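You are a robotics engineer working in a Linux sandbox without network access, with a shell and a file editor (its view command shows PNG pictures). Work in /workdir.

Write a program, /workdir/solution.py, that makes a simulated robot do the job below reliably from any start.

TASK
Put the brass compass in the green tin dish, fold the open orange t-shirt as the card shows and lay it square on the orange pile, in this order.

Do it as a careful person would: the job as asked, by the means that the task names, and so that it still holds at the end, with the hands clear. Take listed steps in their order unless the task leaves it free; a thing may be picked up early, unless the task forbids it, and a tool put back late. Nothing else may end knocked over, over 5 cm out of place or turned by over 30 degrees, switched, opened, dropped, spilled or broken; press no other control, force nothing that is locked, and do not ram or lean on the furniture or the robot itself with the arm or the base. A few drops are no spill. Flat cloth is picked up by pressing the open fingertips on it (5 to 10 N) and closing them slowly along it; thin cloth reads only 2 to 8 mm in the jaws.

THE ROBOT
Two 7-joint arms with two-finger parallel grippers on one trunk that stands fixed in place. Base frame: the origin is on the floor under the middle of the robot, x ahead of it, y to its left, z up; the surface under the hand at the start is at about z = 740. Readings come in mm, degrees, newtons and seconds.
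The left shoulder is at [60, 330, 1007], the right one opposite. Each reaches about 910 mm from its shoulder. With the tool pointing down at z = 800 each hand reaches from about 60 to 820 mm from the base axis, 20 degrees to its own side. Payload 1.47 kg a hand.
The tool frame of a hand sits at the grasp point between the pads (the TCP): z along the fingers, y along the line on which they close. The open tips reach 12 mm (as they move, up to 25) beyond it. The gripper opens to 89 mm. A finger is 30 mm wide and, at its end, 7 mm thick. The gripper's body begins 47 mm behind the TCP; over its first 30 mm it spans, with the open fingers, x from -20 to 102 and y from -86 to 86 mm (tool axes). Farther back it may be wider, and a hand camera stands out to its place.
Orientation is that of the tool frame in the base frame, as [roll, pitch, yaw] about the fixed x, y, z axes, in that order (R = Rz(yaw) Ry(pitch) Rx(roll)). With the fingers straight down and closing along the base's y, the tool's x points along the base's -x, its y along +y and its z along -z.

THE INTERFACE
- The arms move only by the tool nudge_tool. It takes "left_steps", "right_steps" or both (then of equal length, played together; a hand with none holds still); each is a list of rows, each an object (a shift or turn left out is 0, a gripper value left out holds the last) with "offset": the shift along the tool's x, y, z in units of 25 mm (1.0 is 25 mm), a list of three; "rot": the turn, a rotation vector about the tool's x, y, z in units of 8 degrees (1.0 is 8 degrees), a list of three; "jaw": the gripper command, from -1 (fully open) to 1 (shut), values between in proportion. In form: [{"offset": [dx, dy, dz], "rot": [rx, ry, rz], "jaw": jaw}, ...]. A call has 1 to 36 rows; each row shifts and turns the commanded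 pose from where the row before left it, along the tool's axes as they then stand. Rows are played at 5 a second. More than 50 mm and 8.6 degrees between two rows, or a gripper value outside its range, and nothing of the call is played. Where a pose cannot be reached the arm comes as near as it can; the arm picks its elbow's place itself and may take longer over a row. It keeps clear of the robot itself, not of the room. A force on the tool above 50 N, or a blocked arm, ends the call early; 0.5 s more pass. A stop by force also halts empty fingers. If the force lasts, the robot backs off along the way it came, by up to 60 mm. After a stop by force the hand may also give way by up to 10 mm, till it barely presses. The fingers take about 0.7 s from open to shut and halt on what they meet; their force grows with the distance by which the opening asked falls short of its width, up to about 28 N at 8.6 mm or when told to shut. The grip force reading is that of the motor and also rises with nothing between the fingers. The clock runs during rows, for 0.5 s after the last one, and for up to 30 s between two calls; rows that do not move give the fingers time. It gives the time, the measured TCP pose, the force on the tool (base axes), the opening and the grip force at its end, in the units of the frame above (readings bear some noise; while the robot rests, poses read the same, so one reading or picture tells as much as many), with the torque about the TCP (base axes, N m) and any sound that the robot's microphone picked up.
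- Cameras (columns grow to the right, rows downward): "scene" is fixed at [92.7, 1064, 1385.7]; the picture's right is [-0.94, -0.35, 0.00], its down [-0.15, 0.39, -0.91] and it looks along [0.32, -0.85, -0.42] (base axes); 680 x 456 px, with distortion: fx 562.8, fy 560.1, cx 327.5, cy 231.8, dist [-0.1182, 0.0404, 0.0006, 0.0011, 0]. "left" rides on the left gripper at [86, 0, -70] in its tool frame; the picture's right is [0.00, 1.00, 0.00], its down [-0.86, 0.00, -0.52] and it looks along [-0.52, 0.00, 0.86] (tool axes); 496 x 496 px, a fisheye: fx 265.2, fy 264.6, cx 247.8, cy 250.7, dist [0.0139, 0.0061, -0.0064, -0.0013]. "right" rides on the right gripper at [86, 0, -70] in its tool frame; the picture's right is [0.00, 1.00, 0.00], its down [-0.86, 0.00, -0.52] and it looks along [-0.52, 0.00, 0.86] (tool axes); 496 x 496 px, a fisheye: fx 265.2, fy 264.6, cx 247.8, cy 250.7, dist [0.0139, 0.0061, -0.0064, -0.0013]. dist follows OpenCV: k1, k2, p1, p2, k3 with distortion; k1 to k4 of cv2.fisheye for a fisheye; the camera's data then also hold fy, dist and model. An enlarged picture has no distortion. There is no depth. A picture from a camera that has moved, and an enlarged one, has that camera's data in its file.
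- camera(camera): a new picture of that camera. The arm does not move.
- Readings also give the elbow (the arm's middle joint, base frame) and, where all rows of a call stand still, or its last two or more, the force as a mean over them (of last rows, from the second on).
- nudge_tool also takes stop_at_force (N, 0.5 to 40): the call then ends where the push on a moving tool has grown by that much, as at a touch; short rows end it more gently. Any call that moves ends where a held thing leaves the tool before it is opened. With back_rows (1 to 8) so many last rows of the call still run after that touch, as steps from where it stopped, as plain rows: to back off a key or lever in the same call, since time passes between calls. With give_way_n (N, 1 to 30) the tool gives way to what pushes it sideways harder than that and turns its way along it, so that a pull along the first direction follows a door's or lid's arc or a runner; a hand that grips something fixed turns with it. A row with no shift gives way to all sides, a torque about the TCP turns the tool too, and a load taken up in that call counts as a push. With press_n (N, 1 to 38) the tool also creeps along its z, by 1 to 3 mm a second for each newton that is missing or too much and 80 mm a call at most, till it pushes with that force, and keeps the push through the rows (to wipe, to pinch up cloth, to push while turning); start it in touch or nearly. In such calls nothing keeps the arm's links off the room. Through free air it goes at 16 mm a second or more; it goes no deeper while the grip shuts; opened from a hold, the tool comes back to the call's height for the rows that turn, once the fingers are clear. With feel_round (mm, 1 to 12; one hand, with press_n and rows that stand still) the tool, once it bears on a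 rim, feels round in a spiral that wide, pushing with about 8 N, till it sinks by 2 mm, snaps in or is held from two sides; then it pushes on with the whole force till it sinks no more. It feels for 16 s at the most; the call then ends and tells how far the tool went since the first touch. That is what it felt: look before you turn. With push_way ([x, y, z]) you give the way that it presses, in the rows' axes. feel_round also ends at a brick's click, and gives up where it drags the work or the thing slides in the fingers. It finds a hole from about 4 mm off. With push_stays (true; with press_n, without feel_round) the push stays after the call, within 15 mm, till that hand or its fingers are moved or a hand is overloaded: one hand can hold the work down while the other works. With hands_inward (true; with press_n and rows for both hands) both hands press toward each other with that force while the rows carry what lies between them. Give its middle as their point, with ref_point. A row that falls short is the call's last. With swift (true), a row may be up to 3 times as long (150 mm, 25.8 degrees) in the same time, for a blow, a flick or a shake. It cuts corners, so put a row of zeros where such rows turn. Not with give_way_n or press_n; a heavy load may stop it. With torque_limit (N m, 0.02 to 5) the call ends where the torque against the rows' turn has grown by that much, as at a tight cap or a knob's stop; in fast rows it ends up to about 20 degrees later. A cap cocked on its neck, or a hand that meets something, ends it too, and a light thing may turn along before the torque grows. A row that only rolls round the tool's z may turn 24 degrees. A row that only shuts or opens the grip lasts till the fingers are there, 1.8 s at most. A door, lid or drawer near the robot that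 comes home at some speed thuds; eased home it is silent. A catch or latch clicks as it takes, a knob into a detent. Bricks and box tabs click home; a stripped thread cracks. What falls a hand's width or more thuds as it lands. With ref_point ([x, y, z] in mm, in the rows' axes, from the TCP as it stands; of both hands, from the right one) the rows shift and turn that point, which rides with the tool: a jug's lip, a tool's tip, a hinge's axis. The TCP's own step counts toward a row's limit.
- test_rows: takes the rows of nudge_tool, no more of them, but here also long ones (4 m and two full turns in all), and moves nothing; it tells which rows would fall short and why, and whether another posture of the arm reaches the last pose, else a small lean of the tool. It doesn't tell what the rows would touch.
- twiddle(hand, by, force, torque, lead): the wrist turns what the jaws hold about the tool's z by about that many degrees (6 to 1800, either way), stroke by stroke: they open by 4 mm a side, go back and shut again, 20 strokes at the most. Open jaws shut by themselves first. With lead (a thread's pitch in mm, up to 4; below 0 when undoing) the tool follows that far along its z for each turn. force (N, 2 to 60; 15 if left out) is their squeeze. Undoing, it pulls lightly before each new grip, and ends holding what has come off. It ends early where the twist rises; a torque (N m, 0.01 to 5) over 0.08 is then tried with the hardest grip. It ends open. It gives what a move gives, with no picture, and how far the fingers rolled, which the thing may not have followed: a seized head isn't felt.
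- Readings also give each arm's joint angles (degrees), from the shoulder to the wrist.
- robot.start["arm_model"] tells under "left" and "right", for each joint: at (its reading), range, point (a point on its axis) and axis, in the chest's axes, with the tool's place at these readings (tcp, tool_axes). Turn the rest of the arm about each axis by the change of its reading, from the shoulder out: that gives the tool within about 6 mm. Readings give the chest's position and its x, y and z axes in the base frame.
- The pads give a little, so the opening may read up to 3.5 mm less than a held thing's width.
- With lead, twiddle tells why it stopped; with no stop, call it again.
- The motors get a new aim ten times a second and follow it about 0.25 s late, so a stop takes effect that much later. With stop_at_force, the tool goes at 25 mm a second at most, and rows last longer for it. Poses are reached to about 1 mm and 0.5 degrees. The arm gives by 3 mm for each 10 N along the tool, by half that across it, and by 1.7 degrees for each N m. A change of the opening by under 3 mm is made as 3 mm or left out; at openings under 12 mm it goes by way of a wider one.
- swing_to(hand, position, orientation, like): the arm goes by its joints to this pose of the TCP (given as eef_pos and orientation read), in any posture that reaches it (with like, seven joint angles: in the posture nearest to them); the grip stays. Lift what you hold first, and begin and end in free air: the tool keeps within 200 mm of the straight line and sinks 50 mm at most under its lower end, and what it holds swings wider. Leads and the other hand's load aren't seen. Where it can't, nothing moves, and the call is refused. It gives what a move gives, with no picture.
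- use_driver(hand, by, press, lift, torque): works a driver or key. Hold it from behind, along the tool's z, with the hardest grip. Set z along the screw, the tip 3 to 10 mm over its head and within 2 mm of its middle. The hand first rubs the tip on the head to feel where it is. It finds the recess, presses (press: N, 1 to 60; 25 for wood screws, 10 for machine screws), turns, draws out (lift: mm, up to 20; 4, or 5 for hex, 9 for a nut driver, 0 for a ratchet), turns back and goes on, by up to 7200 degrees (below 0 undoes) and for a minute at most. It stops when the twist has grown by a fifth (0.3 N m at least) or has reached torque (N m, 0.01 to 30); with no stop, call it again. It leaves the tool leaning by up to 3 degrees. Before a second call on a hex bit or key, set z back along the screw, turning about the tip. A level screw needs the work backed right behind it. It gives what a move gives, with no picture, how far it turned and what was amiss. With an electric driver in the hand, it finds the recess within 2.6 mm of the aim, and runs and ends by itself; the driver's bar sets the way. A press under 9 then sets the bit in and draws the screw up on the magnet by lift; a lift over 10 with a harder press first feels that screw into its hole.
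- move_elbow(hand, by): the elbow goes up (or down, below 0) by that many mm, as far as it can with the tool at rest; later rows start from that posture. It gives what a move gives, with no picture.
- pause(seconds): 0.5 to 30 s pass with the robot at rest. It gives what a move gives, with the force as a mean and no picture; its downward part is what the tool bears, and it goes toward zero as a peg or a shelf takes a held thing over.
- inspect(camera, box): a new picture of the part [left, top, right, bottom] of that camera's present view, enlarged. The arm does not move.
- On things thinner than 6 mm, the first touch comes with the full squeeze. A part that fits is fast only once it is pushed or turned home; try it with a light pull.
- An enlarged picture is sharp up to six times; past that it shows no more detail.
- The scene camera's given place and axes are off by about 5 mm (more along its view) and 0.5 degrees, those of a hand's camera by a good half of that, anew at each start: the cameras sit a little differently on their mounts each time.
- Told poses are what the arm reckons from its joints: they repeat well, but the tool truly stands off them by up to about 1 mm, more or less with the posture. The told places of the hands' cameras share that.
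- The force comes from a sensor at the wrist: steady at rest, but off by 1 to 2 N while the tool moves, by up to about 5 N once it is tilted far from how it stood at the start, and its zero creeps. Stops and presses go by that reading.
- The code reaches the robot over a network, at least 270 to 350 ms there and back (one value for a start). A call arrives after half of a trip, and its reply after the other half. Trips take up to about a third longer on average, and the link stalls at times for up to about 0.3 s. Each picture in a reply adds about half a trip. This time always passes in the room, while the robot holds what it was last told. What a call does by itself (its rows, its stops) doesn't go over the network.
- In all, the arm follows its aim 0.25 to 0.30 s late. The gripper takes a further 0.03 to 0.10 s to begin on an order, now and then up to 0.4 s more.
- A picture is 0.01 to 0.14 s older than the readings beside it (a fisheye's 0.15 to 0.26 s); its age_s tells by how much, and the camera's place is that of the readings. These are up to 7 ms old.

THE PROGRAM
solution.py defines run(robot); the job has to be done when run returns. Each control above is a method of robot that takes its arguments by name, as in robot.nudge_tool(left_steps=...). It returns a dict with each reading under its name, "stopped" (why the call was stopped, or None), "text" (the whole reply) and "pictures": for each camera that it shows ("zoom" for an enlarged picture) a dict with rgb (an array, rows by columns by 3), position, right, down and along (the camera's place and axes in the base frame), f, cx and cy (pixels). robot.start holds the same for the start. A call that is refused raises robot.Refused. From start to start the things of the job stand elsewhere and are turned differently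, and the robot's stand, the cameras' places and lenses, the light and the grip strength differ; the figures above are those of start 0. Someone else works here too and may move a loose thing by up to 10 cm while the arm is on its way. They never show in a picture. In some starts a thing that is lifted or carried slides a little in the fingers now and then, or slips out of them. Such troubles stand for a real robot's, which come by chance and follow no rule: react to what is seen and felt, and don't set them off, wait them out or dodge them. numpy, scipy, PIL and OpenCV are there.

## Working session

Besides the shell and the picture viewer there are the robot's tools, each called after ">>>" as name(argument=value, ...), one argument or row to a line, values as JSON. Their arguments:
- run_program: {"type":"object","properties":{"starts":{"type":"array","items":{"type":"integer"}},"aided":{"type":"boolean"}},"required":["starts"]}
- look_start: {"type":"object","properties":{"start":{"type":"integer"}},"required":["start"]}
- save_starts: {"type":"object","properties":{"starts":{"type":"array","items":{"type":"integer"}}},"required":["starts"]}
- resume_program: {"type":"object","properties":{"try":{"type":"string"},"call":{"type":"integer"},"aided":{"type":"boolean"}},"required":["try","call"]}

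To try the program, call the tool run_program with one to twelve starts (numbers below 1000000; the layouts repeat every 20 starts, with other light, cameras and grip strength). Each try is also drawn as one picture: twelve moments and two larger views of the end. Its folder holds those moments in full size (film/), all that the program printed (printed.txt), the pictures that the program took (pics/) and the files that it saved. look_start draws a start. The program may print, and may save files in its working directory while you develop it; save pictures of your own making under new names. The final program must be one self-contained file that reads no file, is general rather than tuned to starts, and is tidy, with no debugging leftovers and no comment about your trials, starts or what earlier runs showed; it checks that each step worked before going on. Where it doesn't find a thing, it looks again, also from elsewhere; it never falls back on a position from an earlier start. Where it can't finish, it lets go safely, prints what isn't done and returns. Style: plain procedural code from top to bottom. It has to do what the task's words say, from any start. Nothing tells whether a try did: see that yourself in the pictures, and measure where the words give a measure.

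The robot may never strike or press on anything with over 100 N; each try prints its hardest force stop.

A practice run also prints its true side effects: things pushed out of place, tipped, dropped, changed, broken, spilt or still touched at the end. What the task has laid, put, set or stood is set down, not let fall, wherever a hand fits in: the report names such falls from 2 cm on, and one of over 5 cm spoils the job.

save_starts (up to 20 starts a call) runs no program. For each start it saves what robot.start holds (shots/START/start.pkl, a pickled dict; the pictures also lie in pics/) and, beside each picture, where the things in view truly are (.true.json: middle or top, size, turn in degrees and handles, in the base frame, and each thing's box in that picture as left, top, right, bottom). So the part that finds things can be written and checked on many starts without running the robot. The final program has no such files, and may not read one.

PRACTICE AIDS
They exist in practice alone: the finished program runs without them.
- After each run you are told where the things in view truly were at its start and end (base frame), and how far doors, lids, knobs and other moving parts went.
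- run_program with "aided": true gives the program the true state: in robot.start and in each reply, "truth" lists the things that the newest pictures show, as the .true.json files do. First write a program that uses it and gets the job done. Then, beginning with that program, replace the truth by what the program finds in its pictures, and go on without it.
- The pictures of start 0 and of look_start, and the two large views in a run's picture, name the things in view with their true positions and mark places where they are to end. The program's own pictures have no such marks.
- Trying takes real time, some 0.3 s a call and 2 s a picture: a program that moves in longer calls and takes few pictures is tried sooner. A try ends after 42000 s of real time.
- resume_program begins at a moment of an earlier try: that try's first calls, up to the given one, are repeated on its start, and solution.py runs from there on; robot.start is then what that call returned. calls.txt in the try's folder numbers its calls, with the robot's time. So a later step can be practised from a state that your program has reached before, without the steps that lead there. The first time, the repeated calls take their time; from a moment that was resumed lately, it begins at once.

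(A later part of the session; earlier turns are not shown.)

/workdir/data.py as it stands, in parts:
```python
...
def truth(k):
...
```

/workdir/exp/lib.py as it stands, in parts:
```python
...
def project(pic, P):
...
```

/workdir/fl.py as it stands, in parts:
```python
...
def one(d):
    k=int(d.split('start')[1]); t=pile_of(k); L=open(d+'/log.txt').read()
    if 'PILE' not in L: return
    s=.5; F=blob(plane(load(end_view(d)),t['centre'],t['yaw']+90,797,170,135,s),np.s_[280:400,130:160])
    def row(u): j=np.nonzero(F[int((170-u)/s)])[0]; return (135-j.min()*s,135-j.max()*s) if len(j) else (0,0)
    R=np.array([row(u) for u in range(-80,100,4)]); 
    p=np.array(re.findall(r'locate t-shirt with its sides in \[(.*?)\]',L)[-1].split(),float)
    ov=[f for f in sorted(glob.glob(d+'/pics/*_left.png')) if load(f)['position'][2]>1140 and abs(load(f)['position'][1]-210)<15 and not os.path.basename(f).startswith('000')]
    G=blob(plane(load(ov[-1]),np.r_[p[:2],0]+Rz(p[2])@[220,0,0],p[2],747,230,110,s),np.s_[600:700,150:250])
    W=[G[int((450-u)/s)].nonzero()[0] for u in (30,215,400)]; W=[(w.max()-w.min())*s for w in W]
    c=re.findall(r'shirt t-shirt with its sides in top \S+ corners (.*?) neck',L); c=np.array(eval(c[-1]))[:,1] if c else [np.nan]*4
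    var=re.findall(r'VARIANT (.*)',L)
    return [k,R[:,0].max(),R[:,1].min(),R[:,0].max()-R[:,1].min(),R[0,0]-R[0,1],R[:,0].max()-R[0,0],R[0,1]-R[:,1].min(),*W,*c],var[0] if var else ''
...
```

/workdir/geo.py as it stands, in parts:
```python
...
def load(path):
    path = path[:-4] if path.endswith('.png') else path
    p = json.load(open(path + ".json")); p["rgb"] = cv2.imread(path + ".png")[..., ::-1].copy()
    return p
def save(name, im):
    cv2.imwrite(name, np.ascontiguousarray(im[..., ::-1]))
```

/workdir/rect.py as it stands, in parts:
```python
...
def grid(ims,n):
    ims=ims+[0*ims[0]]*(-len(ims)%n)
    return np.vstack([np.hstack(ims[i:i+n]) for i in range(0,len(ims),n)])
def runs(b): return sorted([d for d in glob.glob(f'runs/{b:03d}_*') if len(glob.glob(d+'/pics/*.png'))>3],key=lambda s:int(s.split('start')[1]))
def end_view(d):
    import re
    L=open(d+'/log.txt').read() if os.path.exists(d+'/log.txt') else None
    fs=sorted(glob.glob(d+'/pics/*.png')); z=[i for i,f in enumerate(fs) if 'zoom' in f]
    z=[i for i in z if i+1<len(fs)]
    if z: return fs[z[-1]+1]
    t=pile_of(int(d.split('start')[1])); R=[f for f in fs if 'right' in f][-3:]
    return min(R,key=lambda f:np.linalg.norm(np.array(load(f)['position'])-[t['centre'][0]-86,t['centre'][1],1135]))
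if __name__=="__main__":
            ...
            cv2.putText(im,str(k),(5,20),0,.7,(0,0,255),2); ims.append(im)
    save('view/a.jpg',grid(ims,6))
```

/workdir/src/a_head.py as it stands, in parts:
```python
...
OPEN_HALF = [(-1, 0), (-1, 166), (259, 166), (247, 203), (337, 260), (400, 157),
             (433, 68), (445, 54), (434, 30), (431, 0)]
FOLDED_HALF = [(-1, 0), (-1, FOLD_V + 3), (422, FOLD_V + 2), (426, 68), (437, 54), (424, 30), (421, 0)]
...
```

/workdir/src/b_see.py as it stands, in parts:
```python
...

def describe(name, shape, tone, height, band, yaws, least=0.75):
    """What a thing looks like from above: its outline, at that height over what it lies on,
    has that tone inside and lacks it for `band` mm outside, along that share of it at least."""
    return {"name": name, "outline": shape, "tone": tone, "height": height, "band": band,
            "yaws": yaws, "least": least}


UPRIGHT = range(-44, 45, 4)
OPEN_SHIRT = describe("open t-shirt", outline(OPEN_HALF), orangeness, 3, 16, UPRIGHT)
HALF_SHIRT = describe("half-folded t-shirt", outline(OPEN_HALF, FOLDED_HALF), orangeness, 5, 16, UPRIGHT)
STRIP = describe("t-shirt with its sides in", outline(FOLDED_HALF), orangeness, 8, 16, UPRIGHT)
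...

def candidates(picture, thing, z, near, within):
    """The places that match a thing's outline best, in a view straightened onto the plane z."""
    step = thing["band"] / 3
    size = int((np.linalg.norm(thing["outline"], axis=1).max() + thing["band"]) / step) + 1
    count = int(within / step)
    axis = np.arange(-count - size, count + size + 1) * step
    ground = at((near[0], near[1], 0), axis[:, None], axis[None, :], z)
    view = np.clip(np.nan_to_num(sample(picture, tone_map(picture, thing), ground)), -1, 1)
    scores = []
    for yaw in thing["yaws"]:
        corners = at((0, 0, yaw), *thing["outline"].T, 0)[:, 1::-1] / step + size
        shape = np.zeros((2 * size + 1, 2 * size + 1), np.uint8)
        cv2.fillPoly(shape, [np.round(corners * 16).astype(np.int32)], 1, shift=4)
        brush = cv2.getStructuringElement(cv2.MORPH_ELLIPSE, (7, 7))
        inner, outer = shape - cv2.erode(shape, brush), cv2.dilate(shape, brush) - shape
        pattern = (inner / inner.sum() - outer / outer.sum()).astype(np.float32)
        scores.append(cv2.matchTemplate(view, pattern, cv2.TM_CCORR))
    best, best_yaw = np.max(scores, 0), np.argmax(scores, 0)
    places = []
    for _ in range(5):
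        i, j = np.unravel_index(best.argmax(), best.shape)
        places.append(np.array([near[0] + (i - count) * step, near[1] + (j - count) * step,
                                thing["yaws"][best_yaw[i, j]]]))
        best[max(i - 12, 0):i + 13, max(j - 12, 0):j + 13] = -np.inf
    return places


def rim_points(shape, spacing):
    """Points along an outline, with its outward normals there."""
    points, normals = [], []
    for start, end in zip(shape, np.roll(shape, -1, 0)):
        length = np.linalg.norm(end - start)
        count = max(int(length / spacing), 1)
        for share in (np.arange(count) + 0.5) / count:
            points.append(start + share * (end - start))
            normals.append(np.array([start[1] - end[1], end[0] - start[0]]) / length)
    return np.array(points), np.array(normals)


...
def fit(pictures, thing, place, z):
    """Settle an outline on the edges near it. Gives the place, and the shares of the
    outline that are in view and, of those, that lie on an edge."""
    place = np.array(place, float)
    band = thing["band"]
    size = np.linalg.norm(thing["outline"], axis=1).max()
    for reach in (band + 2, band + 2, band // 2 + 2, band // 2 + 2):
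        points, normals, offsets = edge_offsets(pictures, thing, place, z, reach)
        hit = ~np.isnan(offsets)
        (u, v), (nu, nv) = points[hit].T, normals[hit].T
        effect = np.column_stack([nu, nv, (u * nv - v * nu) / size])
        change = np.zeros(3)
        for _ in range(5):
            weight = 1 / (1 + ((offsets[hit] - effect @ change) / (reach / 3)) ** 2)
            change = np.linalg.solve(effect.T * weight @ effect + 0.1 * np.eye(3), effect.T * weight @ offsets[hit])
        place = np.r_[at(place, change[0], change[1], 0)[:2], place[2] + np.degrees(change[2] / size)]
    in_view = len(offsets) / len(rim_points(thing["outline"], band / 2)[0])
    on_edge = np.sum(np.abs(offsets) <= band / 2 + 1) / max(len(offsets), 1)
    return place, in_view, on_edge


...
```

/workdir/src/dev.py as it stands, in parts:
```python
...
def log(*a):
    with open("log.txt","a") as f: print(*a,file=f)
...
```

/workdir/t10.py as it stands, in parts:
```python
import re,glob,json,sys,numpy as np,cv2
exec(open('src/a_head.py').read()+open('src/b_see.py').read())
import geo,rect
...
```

```bash
cd /workdir && python - <<'E'
import re
s=open('src/b_see.py').read()
s=s.replace('''def describe(name, shape, tone, height, band, yaws, least=0.75):
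    """What a thing looks like from above: its outline, at that height over what it lies on,
    has that tone inside and lacks it for `band` mm outside, along that share of it at least."""
    return {"name": name, "outline": shape, "tone": tone, "height": height, "band": band,
            "yaws": yaws, "least": least}
''','''def describe(name, shape, tone, height, band, yaws, least=0.75, exact_from=-np.inf):
    """What a thing looks like from above: its outline, at that height over what it lies on,
    has that tone inside and lacks it for `band` mm outside, along the `least` share of it.
    Only the outline left of v = `exact_from` is exact enough to take the thing's place from."""
    return {"name": name, "outline": shape, "tone": tone, "height": height, "band": band,
            "yaws": yaws, "least": least, "exact_from": exact_from}
''')
s=s.replace('''HALF_SHIRT = describe("half-folded t-shirt", outline(OPEN_HALF, FOLDED_HALF), orangeness, 5, 16, UPRIGHT)''',
'''HALF_SHIRT = describe("half-folded t-shirt", outline(OPEN_HALF, FOLDED_HALF), orangeness, 5, 16, UPRIGHT,
                      exact_from=-70)''')
s=s.replace('''        hit = ~np.isnan(offsets)
''','''        hit = ~np.isnan(offsets) & (points[:, 1] > thing["exact_from"])
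''')
open('src/b_see.py','w').write(s)
E
cat > t12.py <<'E'
import sys,re,warnings; warnings.simplefilter('ignore')
from rect import *
np.set_printoptions(suppress=True,linewidth=200,precision=2)
def model(V):
    g={}; exec(re.sub(r'FOLD_V = \S+','FOLD_V = %d'%V,open('src/a_head.py').read())+open('src/b_see.py').read(),g); return g
def dbg(g,p,th):
    z=740+th['height']; f=[g['fit']([p],th,c,z) for c in g['candidates'](p,th,z,(280,200),200)]
    return max(f,key=lambda x:x[1]*x[2])
for b in sys.argv[1:]:
  for d in runs(int(b)):
    L=open(d+'/log.txt').read(); m=re.findall(r'VARIANT.*V (\d+)',L); g=model(int(m[0]) if m else 81)
    ov=[f for f in sorted(glob.glob(d+'/pics/*_left.png')) if load(f)['position'][2]>1140 and abs(load(f)['position'][1]-210)<15 and not os.path.basename(f).startswith('000')]
    o=dbg(g,load(ov[0]),g['OPEN_SHIRT']); h=dbg(g,load(ov[-2]),g['HALF_SHIRT']); g['HALF_SHIRT']['exact_from']=-1e9; h0=dbg(g,load(ov[-2]),g['HALF_SHIRT']); s=dbg(g,load(ov[-1]),g['STRIP'])
    dv=[g['own'](h0[0],g['at'](h[0],u,0,0))[1] for u in (20,402)]
    print(d[5:],'open',np.array(o[1:]),'half',np.array(h[1:]),'old %.2f'%h0[2],'dv',np.round(dv),'strip',np.array(s[1:]))
E
python t12.py 19 18 16; ls runs/019_start125/pics | head -20
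```

```text
019_start120 open [1. 1.] half [0.95 0.96] old 0.96 dv [-0. -1.] strip [0.95 0.99]
019_start121 open [1. 1.] half [1.   0.99] old 0.99 dv [-2.  0.] strip [1.   0.99]
019_start122 open [1. 1.] half [1. 1.] old 1.00 dv [-2. -2.] strip [1. 1.]
019_start123 open [0.96 1.  ] half [0.93 0.98] old 0.98 dv [0. 0.] strip [0.98 0.96]
019_start124 open [1.   0.84] half [1.   0.74] old 0.80 dv [ 1. 22.] strip [1.   0.91]
019_start125 open [0.98 0.71] half [0.95 0.69] old 0.83 dv [ -1. -10.] strip [1.   0.87]
019_start126 open [1. 1.] half [1. 1.] old 1.00 dv [1. 4.] strip [1.   0.99]
019_start127 open [1. 1.] half [1. 1.] old 1.00 dv [1. 4.] strip [1.   0.99]
019_start128 open [1. 1.] half [0.99 0.99] old 0.99 dv [0. 2.] strip [1.   0.96]
019_start129 open [1. 1.] half [1.   0.97] old 1.00 dv [2. 5.] strip [1.   0.98]
019_start130 open [1. 1.] half [0.94 0.98] old 0.98 dv [-2.  0.] strip [0.94 1.  ]
019_start131 open [1. 1.] half [1. 1.] old 1.00 dv [-2.  2.] strip [1.   0.96]
018_start88 open [1. 1.] half [1.   0.99] old 0.98 dv [-1.  2.] strip [1.   0.99]
018_start89 open [1. 1.] half [1. 1.] old 1.00 dv [-0.  2.] strip [1. 1.]
018_start90 open [1. 1.] half [0.98 0.98] old 0.98 dv [1. 4.] strip [0.99 0.96]
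018_start91 open [1. 1.] half [1. 1.] old 1.00 dv [-1.  1.] strip [1.   0.99]
018_start92 open [1. 1.] half [1.   0.91] old 0.99 dv [1. 2.] strip [1.   0.98]
018_start93 open [1. 1.] half [1. 1.] old 1.00 dv [-1.  1.] strip [1.   0.99]
018_start94 open [1. 1.] half [1. 1.] old 1.00 dv [-2.  0.] strip [1. 1.]
018_start95 open [1. 1.] half [1. 1.] old 1.00 dv [2. 3.] strip [1.   0.99]
018_start96 open [1. 1.] half [1.   0.87] old 0.93 dv [1. 2.] strip [1. 1.]
018_start97 open [1. 1.] half [1. 1.] old 1.00 dv [-0.  1.] strip [1.   0.99]
018_start98 open [1. 1.] half [1. 1.] old 1.00 dv [1. 2.] strip [1. 1.]
018_start99 open [1. 1.] half [1. 1.] old 1.00 dv [-1.  1.] strip [1. 1.]
016_start1000 open [1. 1.] half [0.97 0.97] old 0.96 dv [-1. -2.] strip [0.96 1.  ]
016_start1001 open [1. 1.] half [1.  0.7] old 0.70 dv [ 0. -0.] strip [1.   0.64]
016_start1002 open [1. 1.] half [1.   0.96] old 0.99 dv [2. 4.] strip [1.   0.99]
016_start1003 open [0.99 0.99] half [0.98 0.95] old 0.98 dv [1. 3.] strip [1. 1.]
016_start1004 open [1. 1.] half [0.99 0.69] old 0.70 dv [ 1. -1.] strip [0.99 0.62]
016_start1005 open [1.   0.98] half [1. 1.] old 1.00 dv [ 1. -1.] strip [1. 1.]
016_start1006 open [1. 1.] half [1. 1.] old 1.00 dv [ 0. -2.] strip [1. 1.]
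016_start1007 open [0.98 1.  ] half [1. 1.] old 1.00 dv [-2. -3.] strip [1. 1.]
016_start1008 open [1. 1.] half [1.   0.99] old 0.99 dv [1. 1.] strip [1. 1.]
016_start1009 open [1. 1.] half [1. 1.] old 1.00 dv [-1. -2.] strip [1. 1.]
016_start1010 open [1. 1.] half [1.   0.98] old 0.98 dv [1. 4.] strip [1.   0.99]
016_start1011 open [1. 1.] half [1.  0.7] old 0.70 dv [-0.  0.] strip [1.   0.63]
000_left.json
000_left.png
000_right.json
000_right.png
000_scene.json
000_scene.png
005_right.json
005_right.png
007_right.json
007_right.png
015_left.json
015_left.png
023_right.json
023_right.png
031_left.json
031_left.png
033_left.json
033_left.png
036_left.json
036_left.png
```

```bash
cd /workdir && cat geo.py; for k in 123 124 125; do cat runs/019_start$k/pics/000_left.json | tr -d ' \n' | cut -c1-600; echo; ls runs/019_start$k/pics | grep left.json | tr '\n' ' '; echo; done; cat runs/019_start124/pics/031_left.json | tr -d ' \n'; echo;  cat runs/019_start125/pics/031_left.json | tr -d ' \n'; echo; grep -E "fit [23]|locate" runs/019_start124/log.txt | tr '\n' ';' | tr -s ' '
```

```text
import numpy as np, cv2, json, pickle
def project(pic, P):
    d = np.asarray(P, float) - np.asarray(pic["position"])
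    x, y, z = d @ np.asarray(pic["right"]), d @ np.asarray(pic["down"]), d @ np.asarray(pic["along"])
    k = pic.get("dist")
    if pic.get("model") == "fisheye":
        r = np.hypot(x, y) + 1e-9
        t = np.arctan2(r, z)
        s = t * (1 + k[0]*t**2 + k[1]*t**4 + k[2]*t**6 + k[3]*t**8) / r
        a, b = x*s, y*s
        ok = t < 1.35
    else:
        ok = z > 1
        z = np.maximum(z, 1)
        a, b = x/z, y/z
        if k is not None:
            r2 = a*a+b*b
            ok = ok & (r2 < 1.0)
            g = 1 + k[0]*r2 + k[1]*r2**2 + k[4]*r2**3
            a, b = a*g + 2*k[2]*a*b + k[3]*(r2+2*a*a), b*g + k[2]*(r2+2*b*b) + 2*k[3]*a*b
    u, v = pic["cx"] + pic["f"]*a, pic["cy"] + pic.get("fy", pic["f"])*b
    return np.where(ok, u, -99), np.where(ok, v, -99)
def top(pic, z=742, x0=100, x1=1000, y0=-520, y1=760, s=1.0, grid=True):
    xs = np.arange(x1, x0, -s); ys = np.arange(y1, y0, -s)
    X, Y = np.meshgrid(xs, ys, indexing="ij")
    u, v = project(pic, np.stack([X, Y, np.full_like(X, z)], -1))
    im = cv2.remap(pic["rgb"], u.astype(np.float32), v.astype(np.float32), cv2.INTER_CUBIC)
    if grid:
        for x in range(int(np.ceil(x0/100))*100, int(x1)+1, 100):
            for y in range(int(np.ceil(y0/100))*100, int(y1)+1, 100):
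                cv2.drawMarker(im, (int((y1-y)/s), int((x1-x)/s)), (0,0,255), cv2.MARKER_CROSS, 7, 1)
            cv2.putText(im, str(x), (2, int((x1-x)/s)+4), 0, .4, (0,255,255), 1)
        for y in range(int(np.ceil(y0/100))*100, int(y1)+1, 100):
            cv2.putText(im, str(y), (int((y1-y)/s)-12, 12), 0, .4, (0,255,255), 1)
    return im
def load(path):
    path = path[:-4] if path.endswith('.png') else path
    p = json.load(open(path + ".json")); p["rgb"] = cv2.imread(path + ".png")[..., ::-1].copy()
    return p
def save(name, im):
    cv2.imwrite(name, np.ascontiguousarray(im[..., ::-1]))
{"position":[361.3,115.4,1082.4],"right":[-0.0003,1.0,-0.0004],"down":[0.8559,0.0004,0.5172],"along":[0.5172,-0.0001,-0.8559],"f":265.2,"cx":247.8,"cy":250.7,"fy":264.6,"dist":[0.0139,0.0061,-0.0064,-0.0013],"model":"fisheye","age_s":0.157}

000_left.json 015_left.json 033_left.json 036_left.json 050_left.json 053_left.json 067_left.json 075_left.json 
{"position":[314.4,230.7,1140.0],"right":[-0.0004,1.0,0.0005],"down":[0.8554,0.0001,0.5181],"along":[0.5181,0.0006,-0.8554],"f":265.2,"cx":247.8,"cy":250.7,"fy":264.6,"dist":[0.0139,0.0061,-0.0064,-0.0013],"model":"fisheye","age_s":0.167}

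000_left.json 015_left.json 031_left.json 034_left.json 049_left.json 051_left.json 065_left.json 073_left.json 
{"position":[359.6,134.3,1049.0],"right":[0.0015,1.0,0.0015],"down":[0.8566,-0.0021,0.5159],"along":[0.5159,0.0006,-0.8566],"f":265.2,"cx":247.8,"cy":250.7,"fy":264.6,"dist":[0.0139,0.0061,-0.0064,-0.0013],"model":"fisheye","age_s":0.185}

000_left.json 015_left.json 031_left.json 033_left.json 036_left.json 050_left.json 053_left.json 066_left.json 074_left.json 
{"position":[333.6,208.2,1150.1],"right":[0.0006,1.0,0.0004],"down":[0.8555,-0.0007,0.5178],"along":[0.5179,0.0,-0.8555],"f":265.2,"cx":247.8,"cy":250.7,"fy":264.6,"dist":[0.0139,0.0061,-0.0064,-0.0013],"model":"fisheye","age_s":0.153}
{"position":[336.9,209.3,1145.3],"right":[0.001,1.0,0.0002],"down":[0.8553,-0.0009,0.5181],"along":[0.5181,-0.0004,-0.8553],"f":265.2,"cx":247.8,"cy":250.7,"fy":264.6,"dist":[0.0139,0.0061,-0.0064,-0.0013],"model":"fisheye","age_s":0.183}
 locate pile [ 384.2 -121.4 -1.3]; locate dish [ 598.2 -226.7 -5.7]; locate compass None; locate compass None; locate compass [ 378.8 -117.3 1.9]; locate compass [ 378. -116.7 0.9]; locate dish [ 603.6 -236.6 -6.4]; locate pile [ 384.4 -121.3 -1.3]; locate dish [ 597.9 -226.7 -5.9]; locate compass [ 5.673e+02 -2.235e+02 -2.000e-01]; locate compass [ 600.5 -227.3 0.7]; locate open t-shirt [233.6 169.6 7. ]; fit 2 [-3.1 12.4 -3.3] [0.67 0.88]; fit 3 [-2.7 6.3 -2.1] [1.68 0.88]; locate open t-shirt None; locate half-folded t-shirt [221.7 121.6 3.3]; fit 2 [-0.9 8.4 -2.1] [0.89 0.72]; fit 3 [-0.1 5.3 -1. ] [1.85 0.74]; locate open t-shirt None; locate half-folded t-shirt None; locate t-shirt with its sides in [220.1 132.1 4.3]; locate pile [ 386.2 -119.3 -1.3]; fit 2 [ 1.1 11.3 -1.7] [1.72 0.65]; fit 3 [ 0.6 7.7 -1.6] [2.7 0.7]; locate dish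 [ 597.7 -226.6 -5.8]; locate compass [ 568.1 -219.8 1.9]; locate compass [ 600.5 -227.5 -1.7];
```

```bash
cd /workdir && cat > t13.py <<'E'
import sys,re,warnings; warnings.simplefilter('ignore')
from rect import *; from data import truth
from scipy.optimize import least_squares
from scipy.spatial.transform import Rotation as Rot
np.set_printoptions(suppress=True,linewidth=200,precision=1)
g={}; exec(open('src/a_head.py').read()+open('src/b_see.py').read(),g)
ims=[]
for k,fs in ((124,('000_left','031_left','034_left','000_right')),(125,('000_left','031_left','033_left','036_left'))):
    t=truth(k%20)
    for f in fs:
        try: p=load(f'runs/019_start{k}/pics/{f}')
        except Exception as e: print(e); continue
        im=cv2.resize(p['rgb'],None,fx=1,fy=1)
        for th,pl,z in (('OPEN_SHIRT',t['shirt'],743),('PILE',t['pile'],774),('DISH',t['dish'],754)):
            P,_=g['rim_points'](g[th]['outline'],8); u,v=project(p,g['at'](pl,P[:,0],P[:,1],z))
            for a,b in zip(u,v): cv2.circle(im,(int(a*4),int(b*4)),3,(0,0,255),-1,cv2.LINE_AA,2)
        cv2.putText(im,f'{k} {f}',(5,20),0,.7,(0,0,255),2); ims.append(im)
save('view/a.jpg',grid(ims,4))
E
python t13.py; head -45 runs/019_start124/log.txt | cut -c1-170 | tail -12
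```

```text
22 fold_and_stack/fold_sides/take_stance t=42.7 real=183 | l [ 450  110 1065] [180   0 180] F[0 0 0] gap 88.8 g 0 | r [ 350 -140  975] [180   0   0] F[0 0 0] gap 88.5 g 0
23 look_at_shirt/views/move t=45.0 real=190 | l [ 420  209 1080] [180   0 180] F[0 0 0] gap 88.8 g 0 | r [ 350 -140  975] [180   0   0] F[0 0 0] gap 88.5 g 0
24 look_at_shirt/views/photo camera {'camera': 'left'}
   locate open t-shirt [233.6 169.6   7. ]
25 fold_side/pinch_line/move t=49.4 real=206 | l [642 143 859] [ 180    0 -173] F[0 0 0] gap 33.9 g 0 | r [262  96 859] [-180    0    7] F[0 0 0] gap 33.6 g 0
26 fold_side/pinch_line/photo camera {'camera': 'left'}
27 fold_side/pinch_line/photo camera {'camera': 'right'}
   fit 2 [-3.1 12.4 -3.3] [0.67 0.88]
   fit 3 [-2.7  6.3 -2.1] [1.68 0.88]
28 fold_side/pinch_line/move t=52.3 real=259 | l [637 133 770] [-180    0 -175] F[0 0 0] gap 33.9 g 0 | r [258 101 770] [180   0   5] F[0 0 1] gap 33.6 g 0
29 fold_side/pinch_line/grip t=55.9 real=502 | l [639 132 767] [-180    0 -175] F[-1  0  7] gap 4.5 g 7 | r [259 102 767] [-180    0    5] F[0 0 6] gap 4.8 g 7
30 fold_side/pinch_line/move t=57.2 real=655 | l [637 133 791] [-180    0 -175] F[0 0 0] gap 3.6 g 28 | r [258 101 792] [-180    0    5] F[0 0 0] gap 3.9 g 28
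```

View /workdir/view/a.jpg

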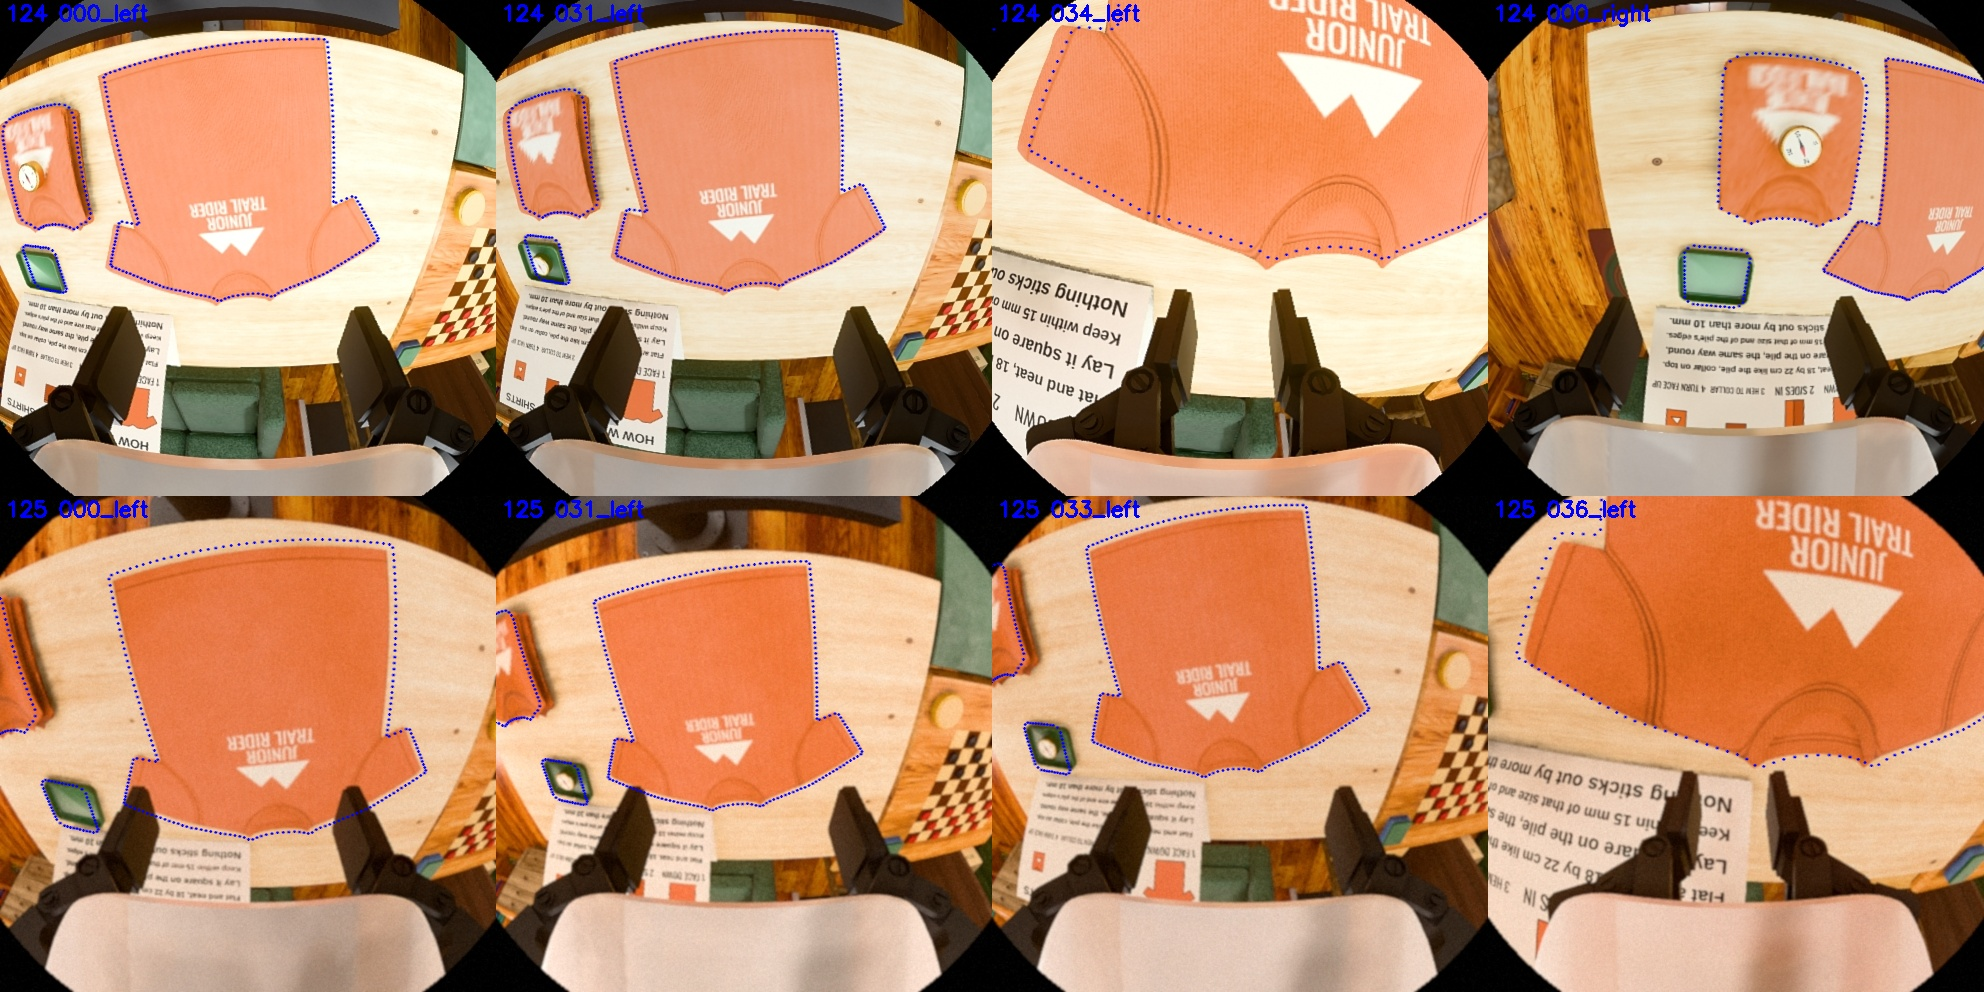

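```bash
cd /workdir && cat > t14.py <<'E'
# camera error (in camera axes) from true shirt outline in start pictures
import sys,re,warnings; warnings.simplefilter('ignore')
from rect import *; from data import *
np.set_printoptions(suppress=True,linewidth=200,precision=1)
g={}; exec(open('src/a_head.py').read()+open('src/b_see.py').read(),g)
def along_err(p,th,pl,z):
    best=[]
    for d in np.arange(-20,21,1.0):
        q=dict(p); q['position']=np.array(p['position'])+d*np.array(p['along'])
        P,iv,oe=g['fit']([q],th,pl,z); _,_,o=g['edge_offsets']([q],th,P,z,12); o=np.nan_to_num(o,nan=12)
        best.append((np.mean(np.minimum(np.abs(o),6)),d,iv,P))
    return min(best,key=lambda b:b[0])
out=[]
ds=[(int(d.split('start')[1]),d) for b in (16,17,18,19) for d in runs(b)]
for k,d in ds:
    t=truth(k%20)
    ov=[f for f in sorted(glob.glob(d+'/pics/*_left.png')) if load(f)['position'][2]>1140 and abs(load(f)['position'][1]-210)<15 and not os.path.basename(f).startswith('000')]
    p=load(ov[0]); e,dl,iv,P=along_err(p,g['OPEN_SHIRT'],t['shirt'],743)
    r=load(sorted(glob.glob(d+'/pics/*_right.png'))[1]); e2,dr,iv2,P2=along_err(r,g['PILE'],t['pile'],774)
    P0=g['fit']([p],g['OPEN_SHIRT'],t['shirt'],743)[0]; Q0=g['fit']([r],g['PILE'],t['pile'],774)[0]
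    mid=lambda P:g['own'](t['shirt'],g['at'](P,220,0,0))-[220,0]
    print(k,'L given',np.array(p['position'])-[334,210,1150],'d',dl,'res %.1f'%e,mid(P0),mid(P),'%.1f'%(P-t['shirt'])[2],'| R d',dr,'res %.1f'%e2,g['own'](t['pile'],Q0),g['own'](t['pile'],P2))
E
python t14.py
```

```text
1000 L given [-0.5  0.8  0.5] d -2.0 res 0.6 [-1.2  4.7] [-1.5  5. ] -0.1 | R d -8.0 res 0.8 [1.1 1.5] [-1.5  2.9]
1001 L given [ 0.5 -1.8  0.8] d 0.0 res 0.6 [-3.1  0.5] [-3.1  0.5] -0.4 | R d 6.0 res 0.7 [ 0.1 -2.3] [ 2.9 -2.1]
1002 L given [-0.5 -0.4  0.4] d 6.0 res 0.6 [ 1.6 -2.4] [ 1.8 -2.2] 0.0 | R d 2.0 res 1.7 [-3.3  1.8] [-2.5  2. ]
1003 L given [-0.4 -0.4  0.8] d 6.0 res 0.5 [ 2.1 -2.6] [ 2.2 -2.3] -0.5 | R d 2.0 res 1.0 [-2.2 -5. ] [-1.6 -4.8]
1004 L given [-0.4  0.4 -1.3] d -9.0 res 0.4 [-1.5 -1.3] [-1.8 -1.3] -0.1 | R d -2.0 res 0.8 [-6.   1.9] [-6.8  2.2]
1005 L given [-0.8 -0.7  0.4] d 0.0 res 0.6 [-2.9  0.5] [-2.9  0.5] -0.1 | R d -2.0 res 1.3 [3.7 2.3] [3. 2.]
1006 L given [ 0.2 -0.9  0.5] d 0.0 res 0.6 [1.6 0.2] [1.6 0.2] 0.0 | R d -4.0 res 0.7 [-1.7  0.1] [-3.2  0.4]
1007 L given [-0.4  0.9  0.7] d -4.0 res 0.5 [-1.   1.6] [-1.6  1.5] -0.0 | R d -3.0 res 1.2 [2.6 2.3] [1.6 1.9]
1008 L given [ 0.3 -0.2  0.7] d 5.0 res 0.7 [-0.1  0.9] [0.2 0.8] -0.0 | R d 0.0 res 0.8 [-3.5 -0.7] [-3.5 -0.7]
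1009 L given [-0.1  0.2  0.6] d 2.0 res 0.5 [-1.   2.8] [-0.6  2.8] -0.2 | R d -3.0 res 0.6 [ 1.5 -4. ] [ 0.2 -4.1]
1010 L given [-0.7 -0.6  0.5] d 1.0 res 0.5 [-0.9 -3.8] [-0.5 -3.9] -0.1 | R d 4.0 res 1.0 [-1.6  0.6] [0.2 0.5]
1011 L given [-0.5  0.1  0.4] d 0.0 res 0.7 [5.9 1.6] [5.9 1.6] 0.1 | R d -6.0 res 1.2 [-1.7  3.4] [-4.2  2.5]
76 L given [-0.2  0.4  0.3] d 3.0 res 0.5 [-0.2  3.5] [0.5 3.3] -0.1 | R d -3.0 res 0.9 [2.6 5.3] [1.4 5.1]
77 L given [-0.3 -0.8  0.2] d -5.0 res 0.5 [ 2.1 -4.1] [ 1.2 -3.4] 0.3 | R d 2.0 res 0.7 [-2.4  0.8] [-1.3  0.5]
78 L given [ 0.  -0.6  0.7] d 1.0 res 0.5 [-0.  -5.1] [ 0.1 -5. ] -0.3 | R d -3.0 res 0.7 [ 1.6 -0.7] [ 0.6 -0.8]
79 L given [-1.2 -1.1  0.8] d -2.0 res 0.5 [ 1.3 -2.1] [ 0.8 -2. ] -0.1 | R d -6.0 res 0.6 [2.3 1.1] [-0.   1.8]
80 L given [-0.7 -0.3  0.2] d 0.0 res 0.5 [ 1.6 -4.9] [ 1.6 -4.9] -0.2 | R d 0.0 res 0.8 [ 1.  -1.2] [ 1.  -1.2]
81 L given [-0.2  0.4  0.6] d 0.0 res 0.5 [-2.  -4.6] [-2.  -4.6] -0.2 | R d 4.0 res 0.8 [-5.3 -0.1] [-3.4 -0.1]
82 L given [-0.1  0.2  0. ] d -1.0 res 0.5 [-0.6 -2.6] [-0.9 -2.7] -0.2 | R d 6.0 res 1.8 [ 3.3 -0.3] [5.3 0.6]
83 L given [ 0.3 -0.3  0.7] d 11.0 res 0.5 [ 3.4 -2.4] [ 0.6 -2. ] -0.2 | R d -4.0 res 0.9 [-0.6  4.1] [-1.6  3.6]
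84 L given [-0.6 -0.9  0.4] d 2.0 res 0.4 [ 0.3 -3.1] [ 0.9 -3.1] -0.2 | R d -3.0 res 0.8 [-1.3 -1.2] [-2.4 -0.8]
85 L given [0.2 1.5 0.3] d 1.0 res 0.5 [4.7 1.4] [4.7 1.4] 0.3 | R d 4.0 res 1.2 [2.  4.1] [3.5 4.7]
86 L given [ 0.2 -1.3 -0.7] d 3.0 res 0.7 [ 6.7 -1.8] [ 7.2 -2. ] 0.1 | R d -9.0 res 0.7 [ 5.1 -3.8] [ 1.3 -3.1]
87 L given [ 1.  -2.4 -0.3] d 6.0 res 0.4 [-0.5  0.1] [-0.4  0.5] -0.2 | R d 4.0 res 1.1 [-6.2  0.5] [-4.7  1.2]
88 L given [-1.2 -0.1  0.6] d 3.0 res 0.6 [ 2.3 -2.5] [ 2.7 -2.7] -0.1 | R d -3.0 res 0.8 [-1.2 -2.1] [-2.  -2.1]
89 L given [-1.1 -0.5  0. ] d 2.0 res 0.5 [ 1.1 -0.3] [ 1.5 -0.3] -0.1 | R d -6.0 res 0.6 [ 1.8 -2.5] [-0.8 -2.3]
90 L given [ 0.  -1.5  0. ] d -3.0 res 0.5 [ 3.1 -5.8] [ 2.5 -5.6] -0.1 | R d -3.0 res 0.9 [ 3.3 -2.2] [ 1.9 -2.2]
91 L given [-0.4  0.4  0.2] d 2.0 res 0.5 [-1.1  1. ] [-0.9  0.9] -0.1 | R d 0.0 res 1.3 [-0.4  3. ] [-0.4  3. ]
92 L given [-1.  -1.3 -0.3] d 4.0 res 0.6 [-0.9 -2.4] [-0.1 -2.9] -0.3 | R d -1.0 res 0.6 [ 0.2 -0. ] [-0.3 -0.1]
93 L given [ 0.3 -0.5  1.1] d -1.0 res 0.5 [-0.8  0.5] [-0.7  0.6] -0.3 | R d -6.0 res 1.0 [0.9 0.1] [-1.1  0.5]
94 L given [ 0.8 -0.5  0.9] d 0.0 res 0.6 [3.4 0.8] [3.4 0.8] -0.1 | R d -1.0 res 1.2 [5.7 2.7] [5.2 2.5]
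95 L given [-0.5 -0.8  0.6] d 0.0 res 0.5 [ 0.7 -5.7] [ 0.7 -5.7] -0.0 | R d -6.0 res 0.6 [ 0.5 -4.2] [-2.3 -3.4]
96 L given [-0.9 -0.7  0.1] d 5.0 res 0.5 [-0.1 -5.2] [ 0.8 -5.6] -0.0 | R d -4.0 res 1.0 [1.1 3.6] [-0.6  3.4]
97 L given [ 0.2 -0.5  0.1] d -3.0 res 0.5 [ 2.  -1.1] [ 1.6 -0.6] 0.1 | R d 1.0 res 0.7 [-1.8  1.1] [-1.4  1.1]
98 L given [-0.5  0.2 -0.1] d 3.0 res 0.7 [ 6.7 -2.1] [ 6.9 -1.9] -0.1 | R d -5.0 res 0.6 [1.9 3.1] [0.5 2.9]
99 L given [-1.3  0.7  0.3] d 2.0 res 0.5 [-4.4  0.5] [-3.9  0.4] -0.1 | R d -6.0 res 0.6 [0.9 1.4] [-1.4  2.2]
120 L given [-0.6 -0.1 -0.3] d -4.0 res 0.6 [-2.4 -0.5] [-3.  -0.1] 0.1 | R d -8.0 res 0.8 [-1.3 -4.7] [-3.9 -3.2]
121 L given [-0.4  0.2  0.1] d 1.0 res 0.7 [ 0.1 -1. ] [ 0.4 -0.8] -0.3 | R d 2.0 res 0.9 [ 1.7 -1.4] [ 2.6 -1.3]
122 L given [ 0.  -1.1  0.2] d -3.0 res 0.5 [0.7 3. ] [0.2 2.9] -0.4 | R d 1.0 res 1.7 [1.4 5.2] [1.7 5.4]
123 L given [-0.6 -0.3  0.5] d -6.0 res 0.5 [-6.3 -2.9] [-7.2 -3.5] -0.2 | R d -1.0 res 1.0 [0.4 1.2] [0.1 1.1]
124 L given [-0.4 -1.8  0.1] d 11.0 res 0.7 [ 7.8 -7.2] [ 6.4 -7.5] -0.1 | R d -6.0 res 0.8 [ 1.2 -0.4] [-1.2  0.4]
125 L given [ 2.9 -0.7 -4.7] d -17.0 res 0.5 [-6.1 -5. ] [-4.1 -1.2] -0.1 | R d 6.0 res 1.3 [-4.2  1.6] [-1.8  2.4]
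126 L given [-0.2  0.1  0.2] d 2.0 res 0.5 [ 1.3 -2. ] [ 1.8 -2. ] -0.0 | R d -5.0 res 0.6 [ 0.9 -3.9] [-1.  -3.4]
127 L given [-1.3 -0.9  0.5] d 1.0 res 0.6 [0.3 0.6] [0.5 0.6] 0.1 | R d 1.0 res 1.2 [-1.1  4.9] [-0.7  5. ]
128 L given [-1.4 -0.5  0.2] d -1.0 res 0.5 [-2.3 -0.8] [-2.5 -0.7] -0.0 | R d -4.0 res 0.9 [ 0.2 -1.8] [-1.  -1.7]
129 L given [-0.9 -0.9  0.6] d 0.0 res 0.4 [-6.4 -4.9] [-6.4 -4.9] 0.0 | R d -3.0 res 0.6 [0.7 0.1] [-0.6  0.2]
130 L given [-1.   0.3  0.1] d 4.0 res 0.5 [-3.9  4.7] [-3.   4.4] -0.1 | R d 0.0 res 1.0 [-0.1 -4.2] [-0.1 -4.2]
131 L given [-0.2 -0.6  0.7] d -2.0 res 0.6 [ 2.1 -0.6] [ 1.9 -0.4] -0.0 | R d 4.0 res 1.1 [0.  0.1] [1.4 0.8]
```

```bash
cd /workdir && cat > t15.py <<'E'
exec(open('t14.py').read().split("out=[]")[0])
R=[]
for k,d in [(int(d.split('start')[1]),d) for b in (16,17,18,19) for d in runs(b)]:
    t=truth(k%20); fs=sorted(glob.glob(d+'/pics/*_right.png'))
    r=load(fs[1]); e2,dr,iv2,P2=along_err(r,g['PILE'],t['pile'],774)
    e,ds,iv,P=along_err(r,g['OPEN_SHIRT'],t['shirt'],743)
    # close view of the hem before the first pinch
    c=[f for f in fs if abs(load(f)['position'][2]-929)<12 and load(f)['position'][1]>-30]
    e3,dc,iv3,P3=along_err(load(c[0]),g['OPEN_SHIRT'],t['shirt'],743)
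    R.append((dr,ds,dc,iv,iv3,e,e3))
R=np.array(R); np.set_printoptions(precision=2); print(R[:,:3].T.astype(int)); print(R.mean(0),R.std(0)); print(np.corrcoef(R[:,:3].T))
E
python t15.py
```

```text
[[-8  6  2  2 -2 -2 -4 -3  0 -3  4 -6 -3  2 -3 -6  0  4  6 -4 -3  4 -9  4 -3 -6 -3  0 -1 -6 -1 -6 -4  1 -5 -6 -8  2  1 -1 -6  6 -5  1 -4 -3  0  4]
 [-6  7 -1 -1  2 -2  1 -2  5  0  4 -6 -1  4  1 -1  2  4 -1 -3 -1  4 -5  5 -1 -4 -2  0  6  0 -1 -4 -1  3 -2 -2 -6  4 -3 -1  0  6 -3  1 -3 -3 -5  8]
 [-6 13  9 17 11 -3 11 -5  2 16 10 -7 16  3 -1 10  2  4 11 -6  0  2 -6  3  2  9  5 -3  0 -3 11  6  9 12 -3  8  8 14 -6 -2 12  3 11 -2  1 11 14  1]]
[-1.56 -0.08  4.67  0.66  0.31  0.66  0.04] [3.95 3.53 6.9  0.08 0.03 0.16 0.09]
[[1.   0.74 0.19]
 [0.74 1.   0.15]
 [0.19 0.15 1.  ]]
```

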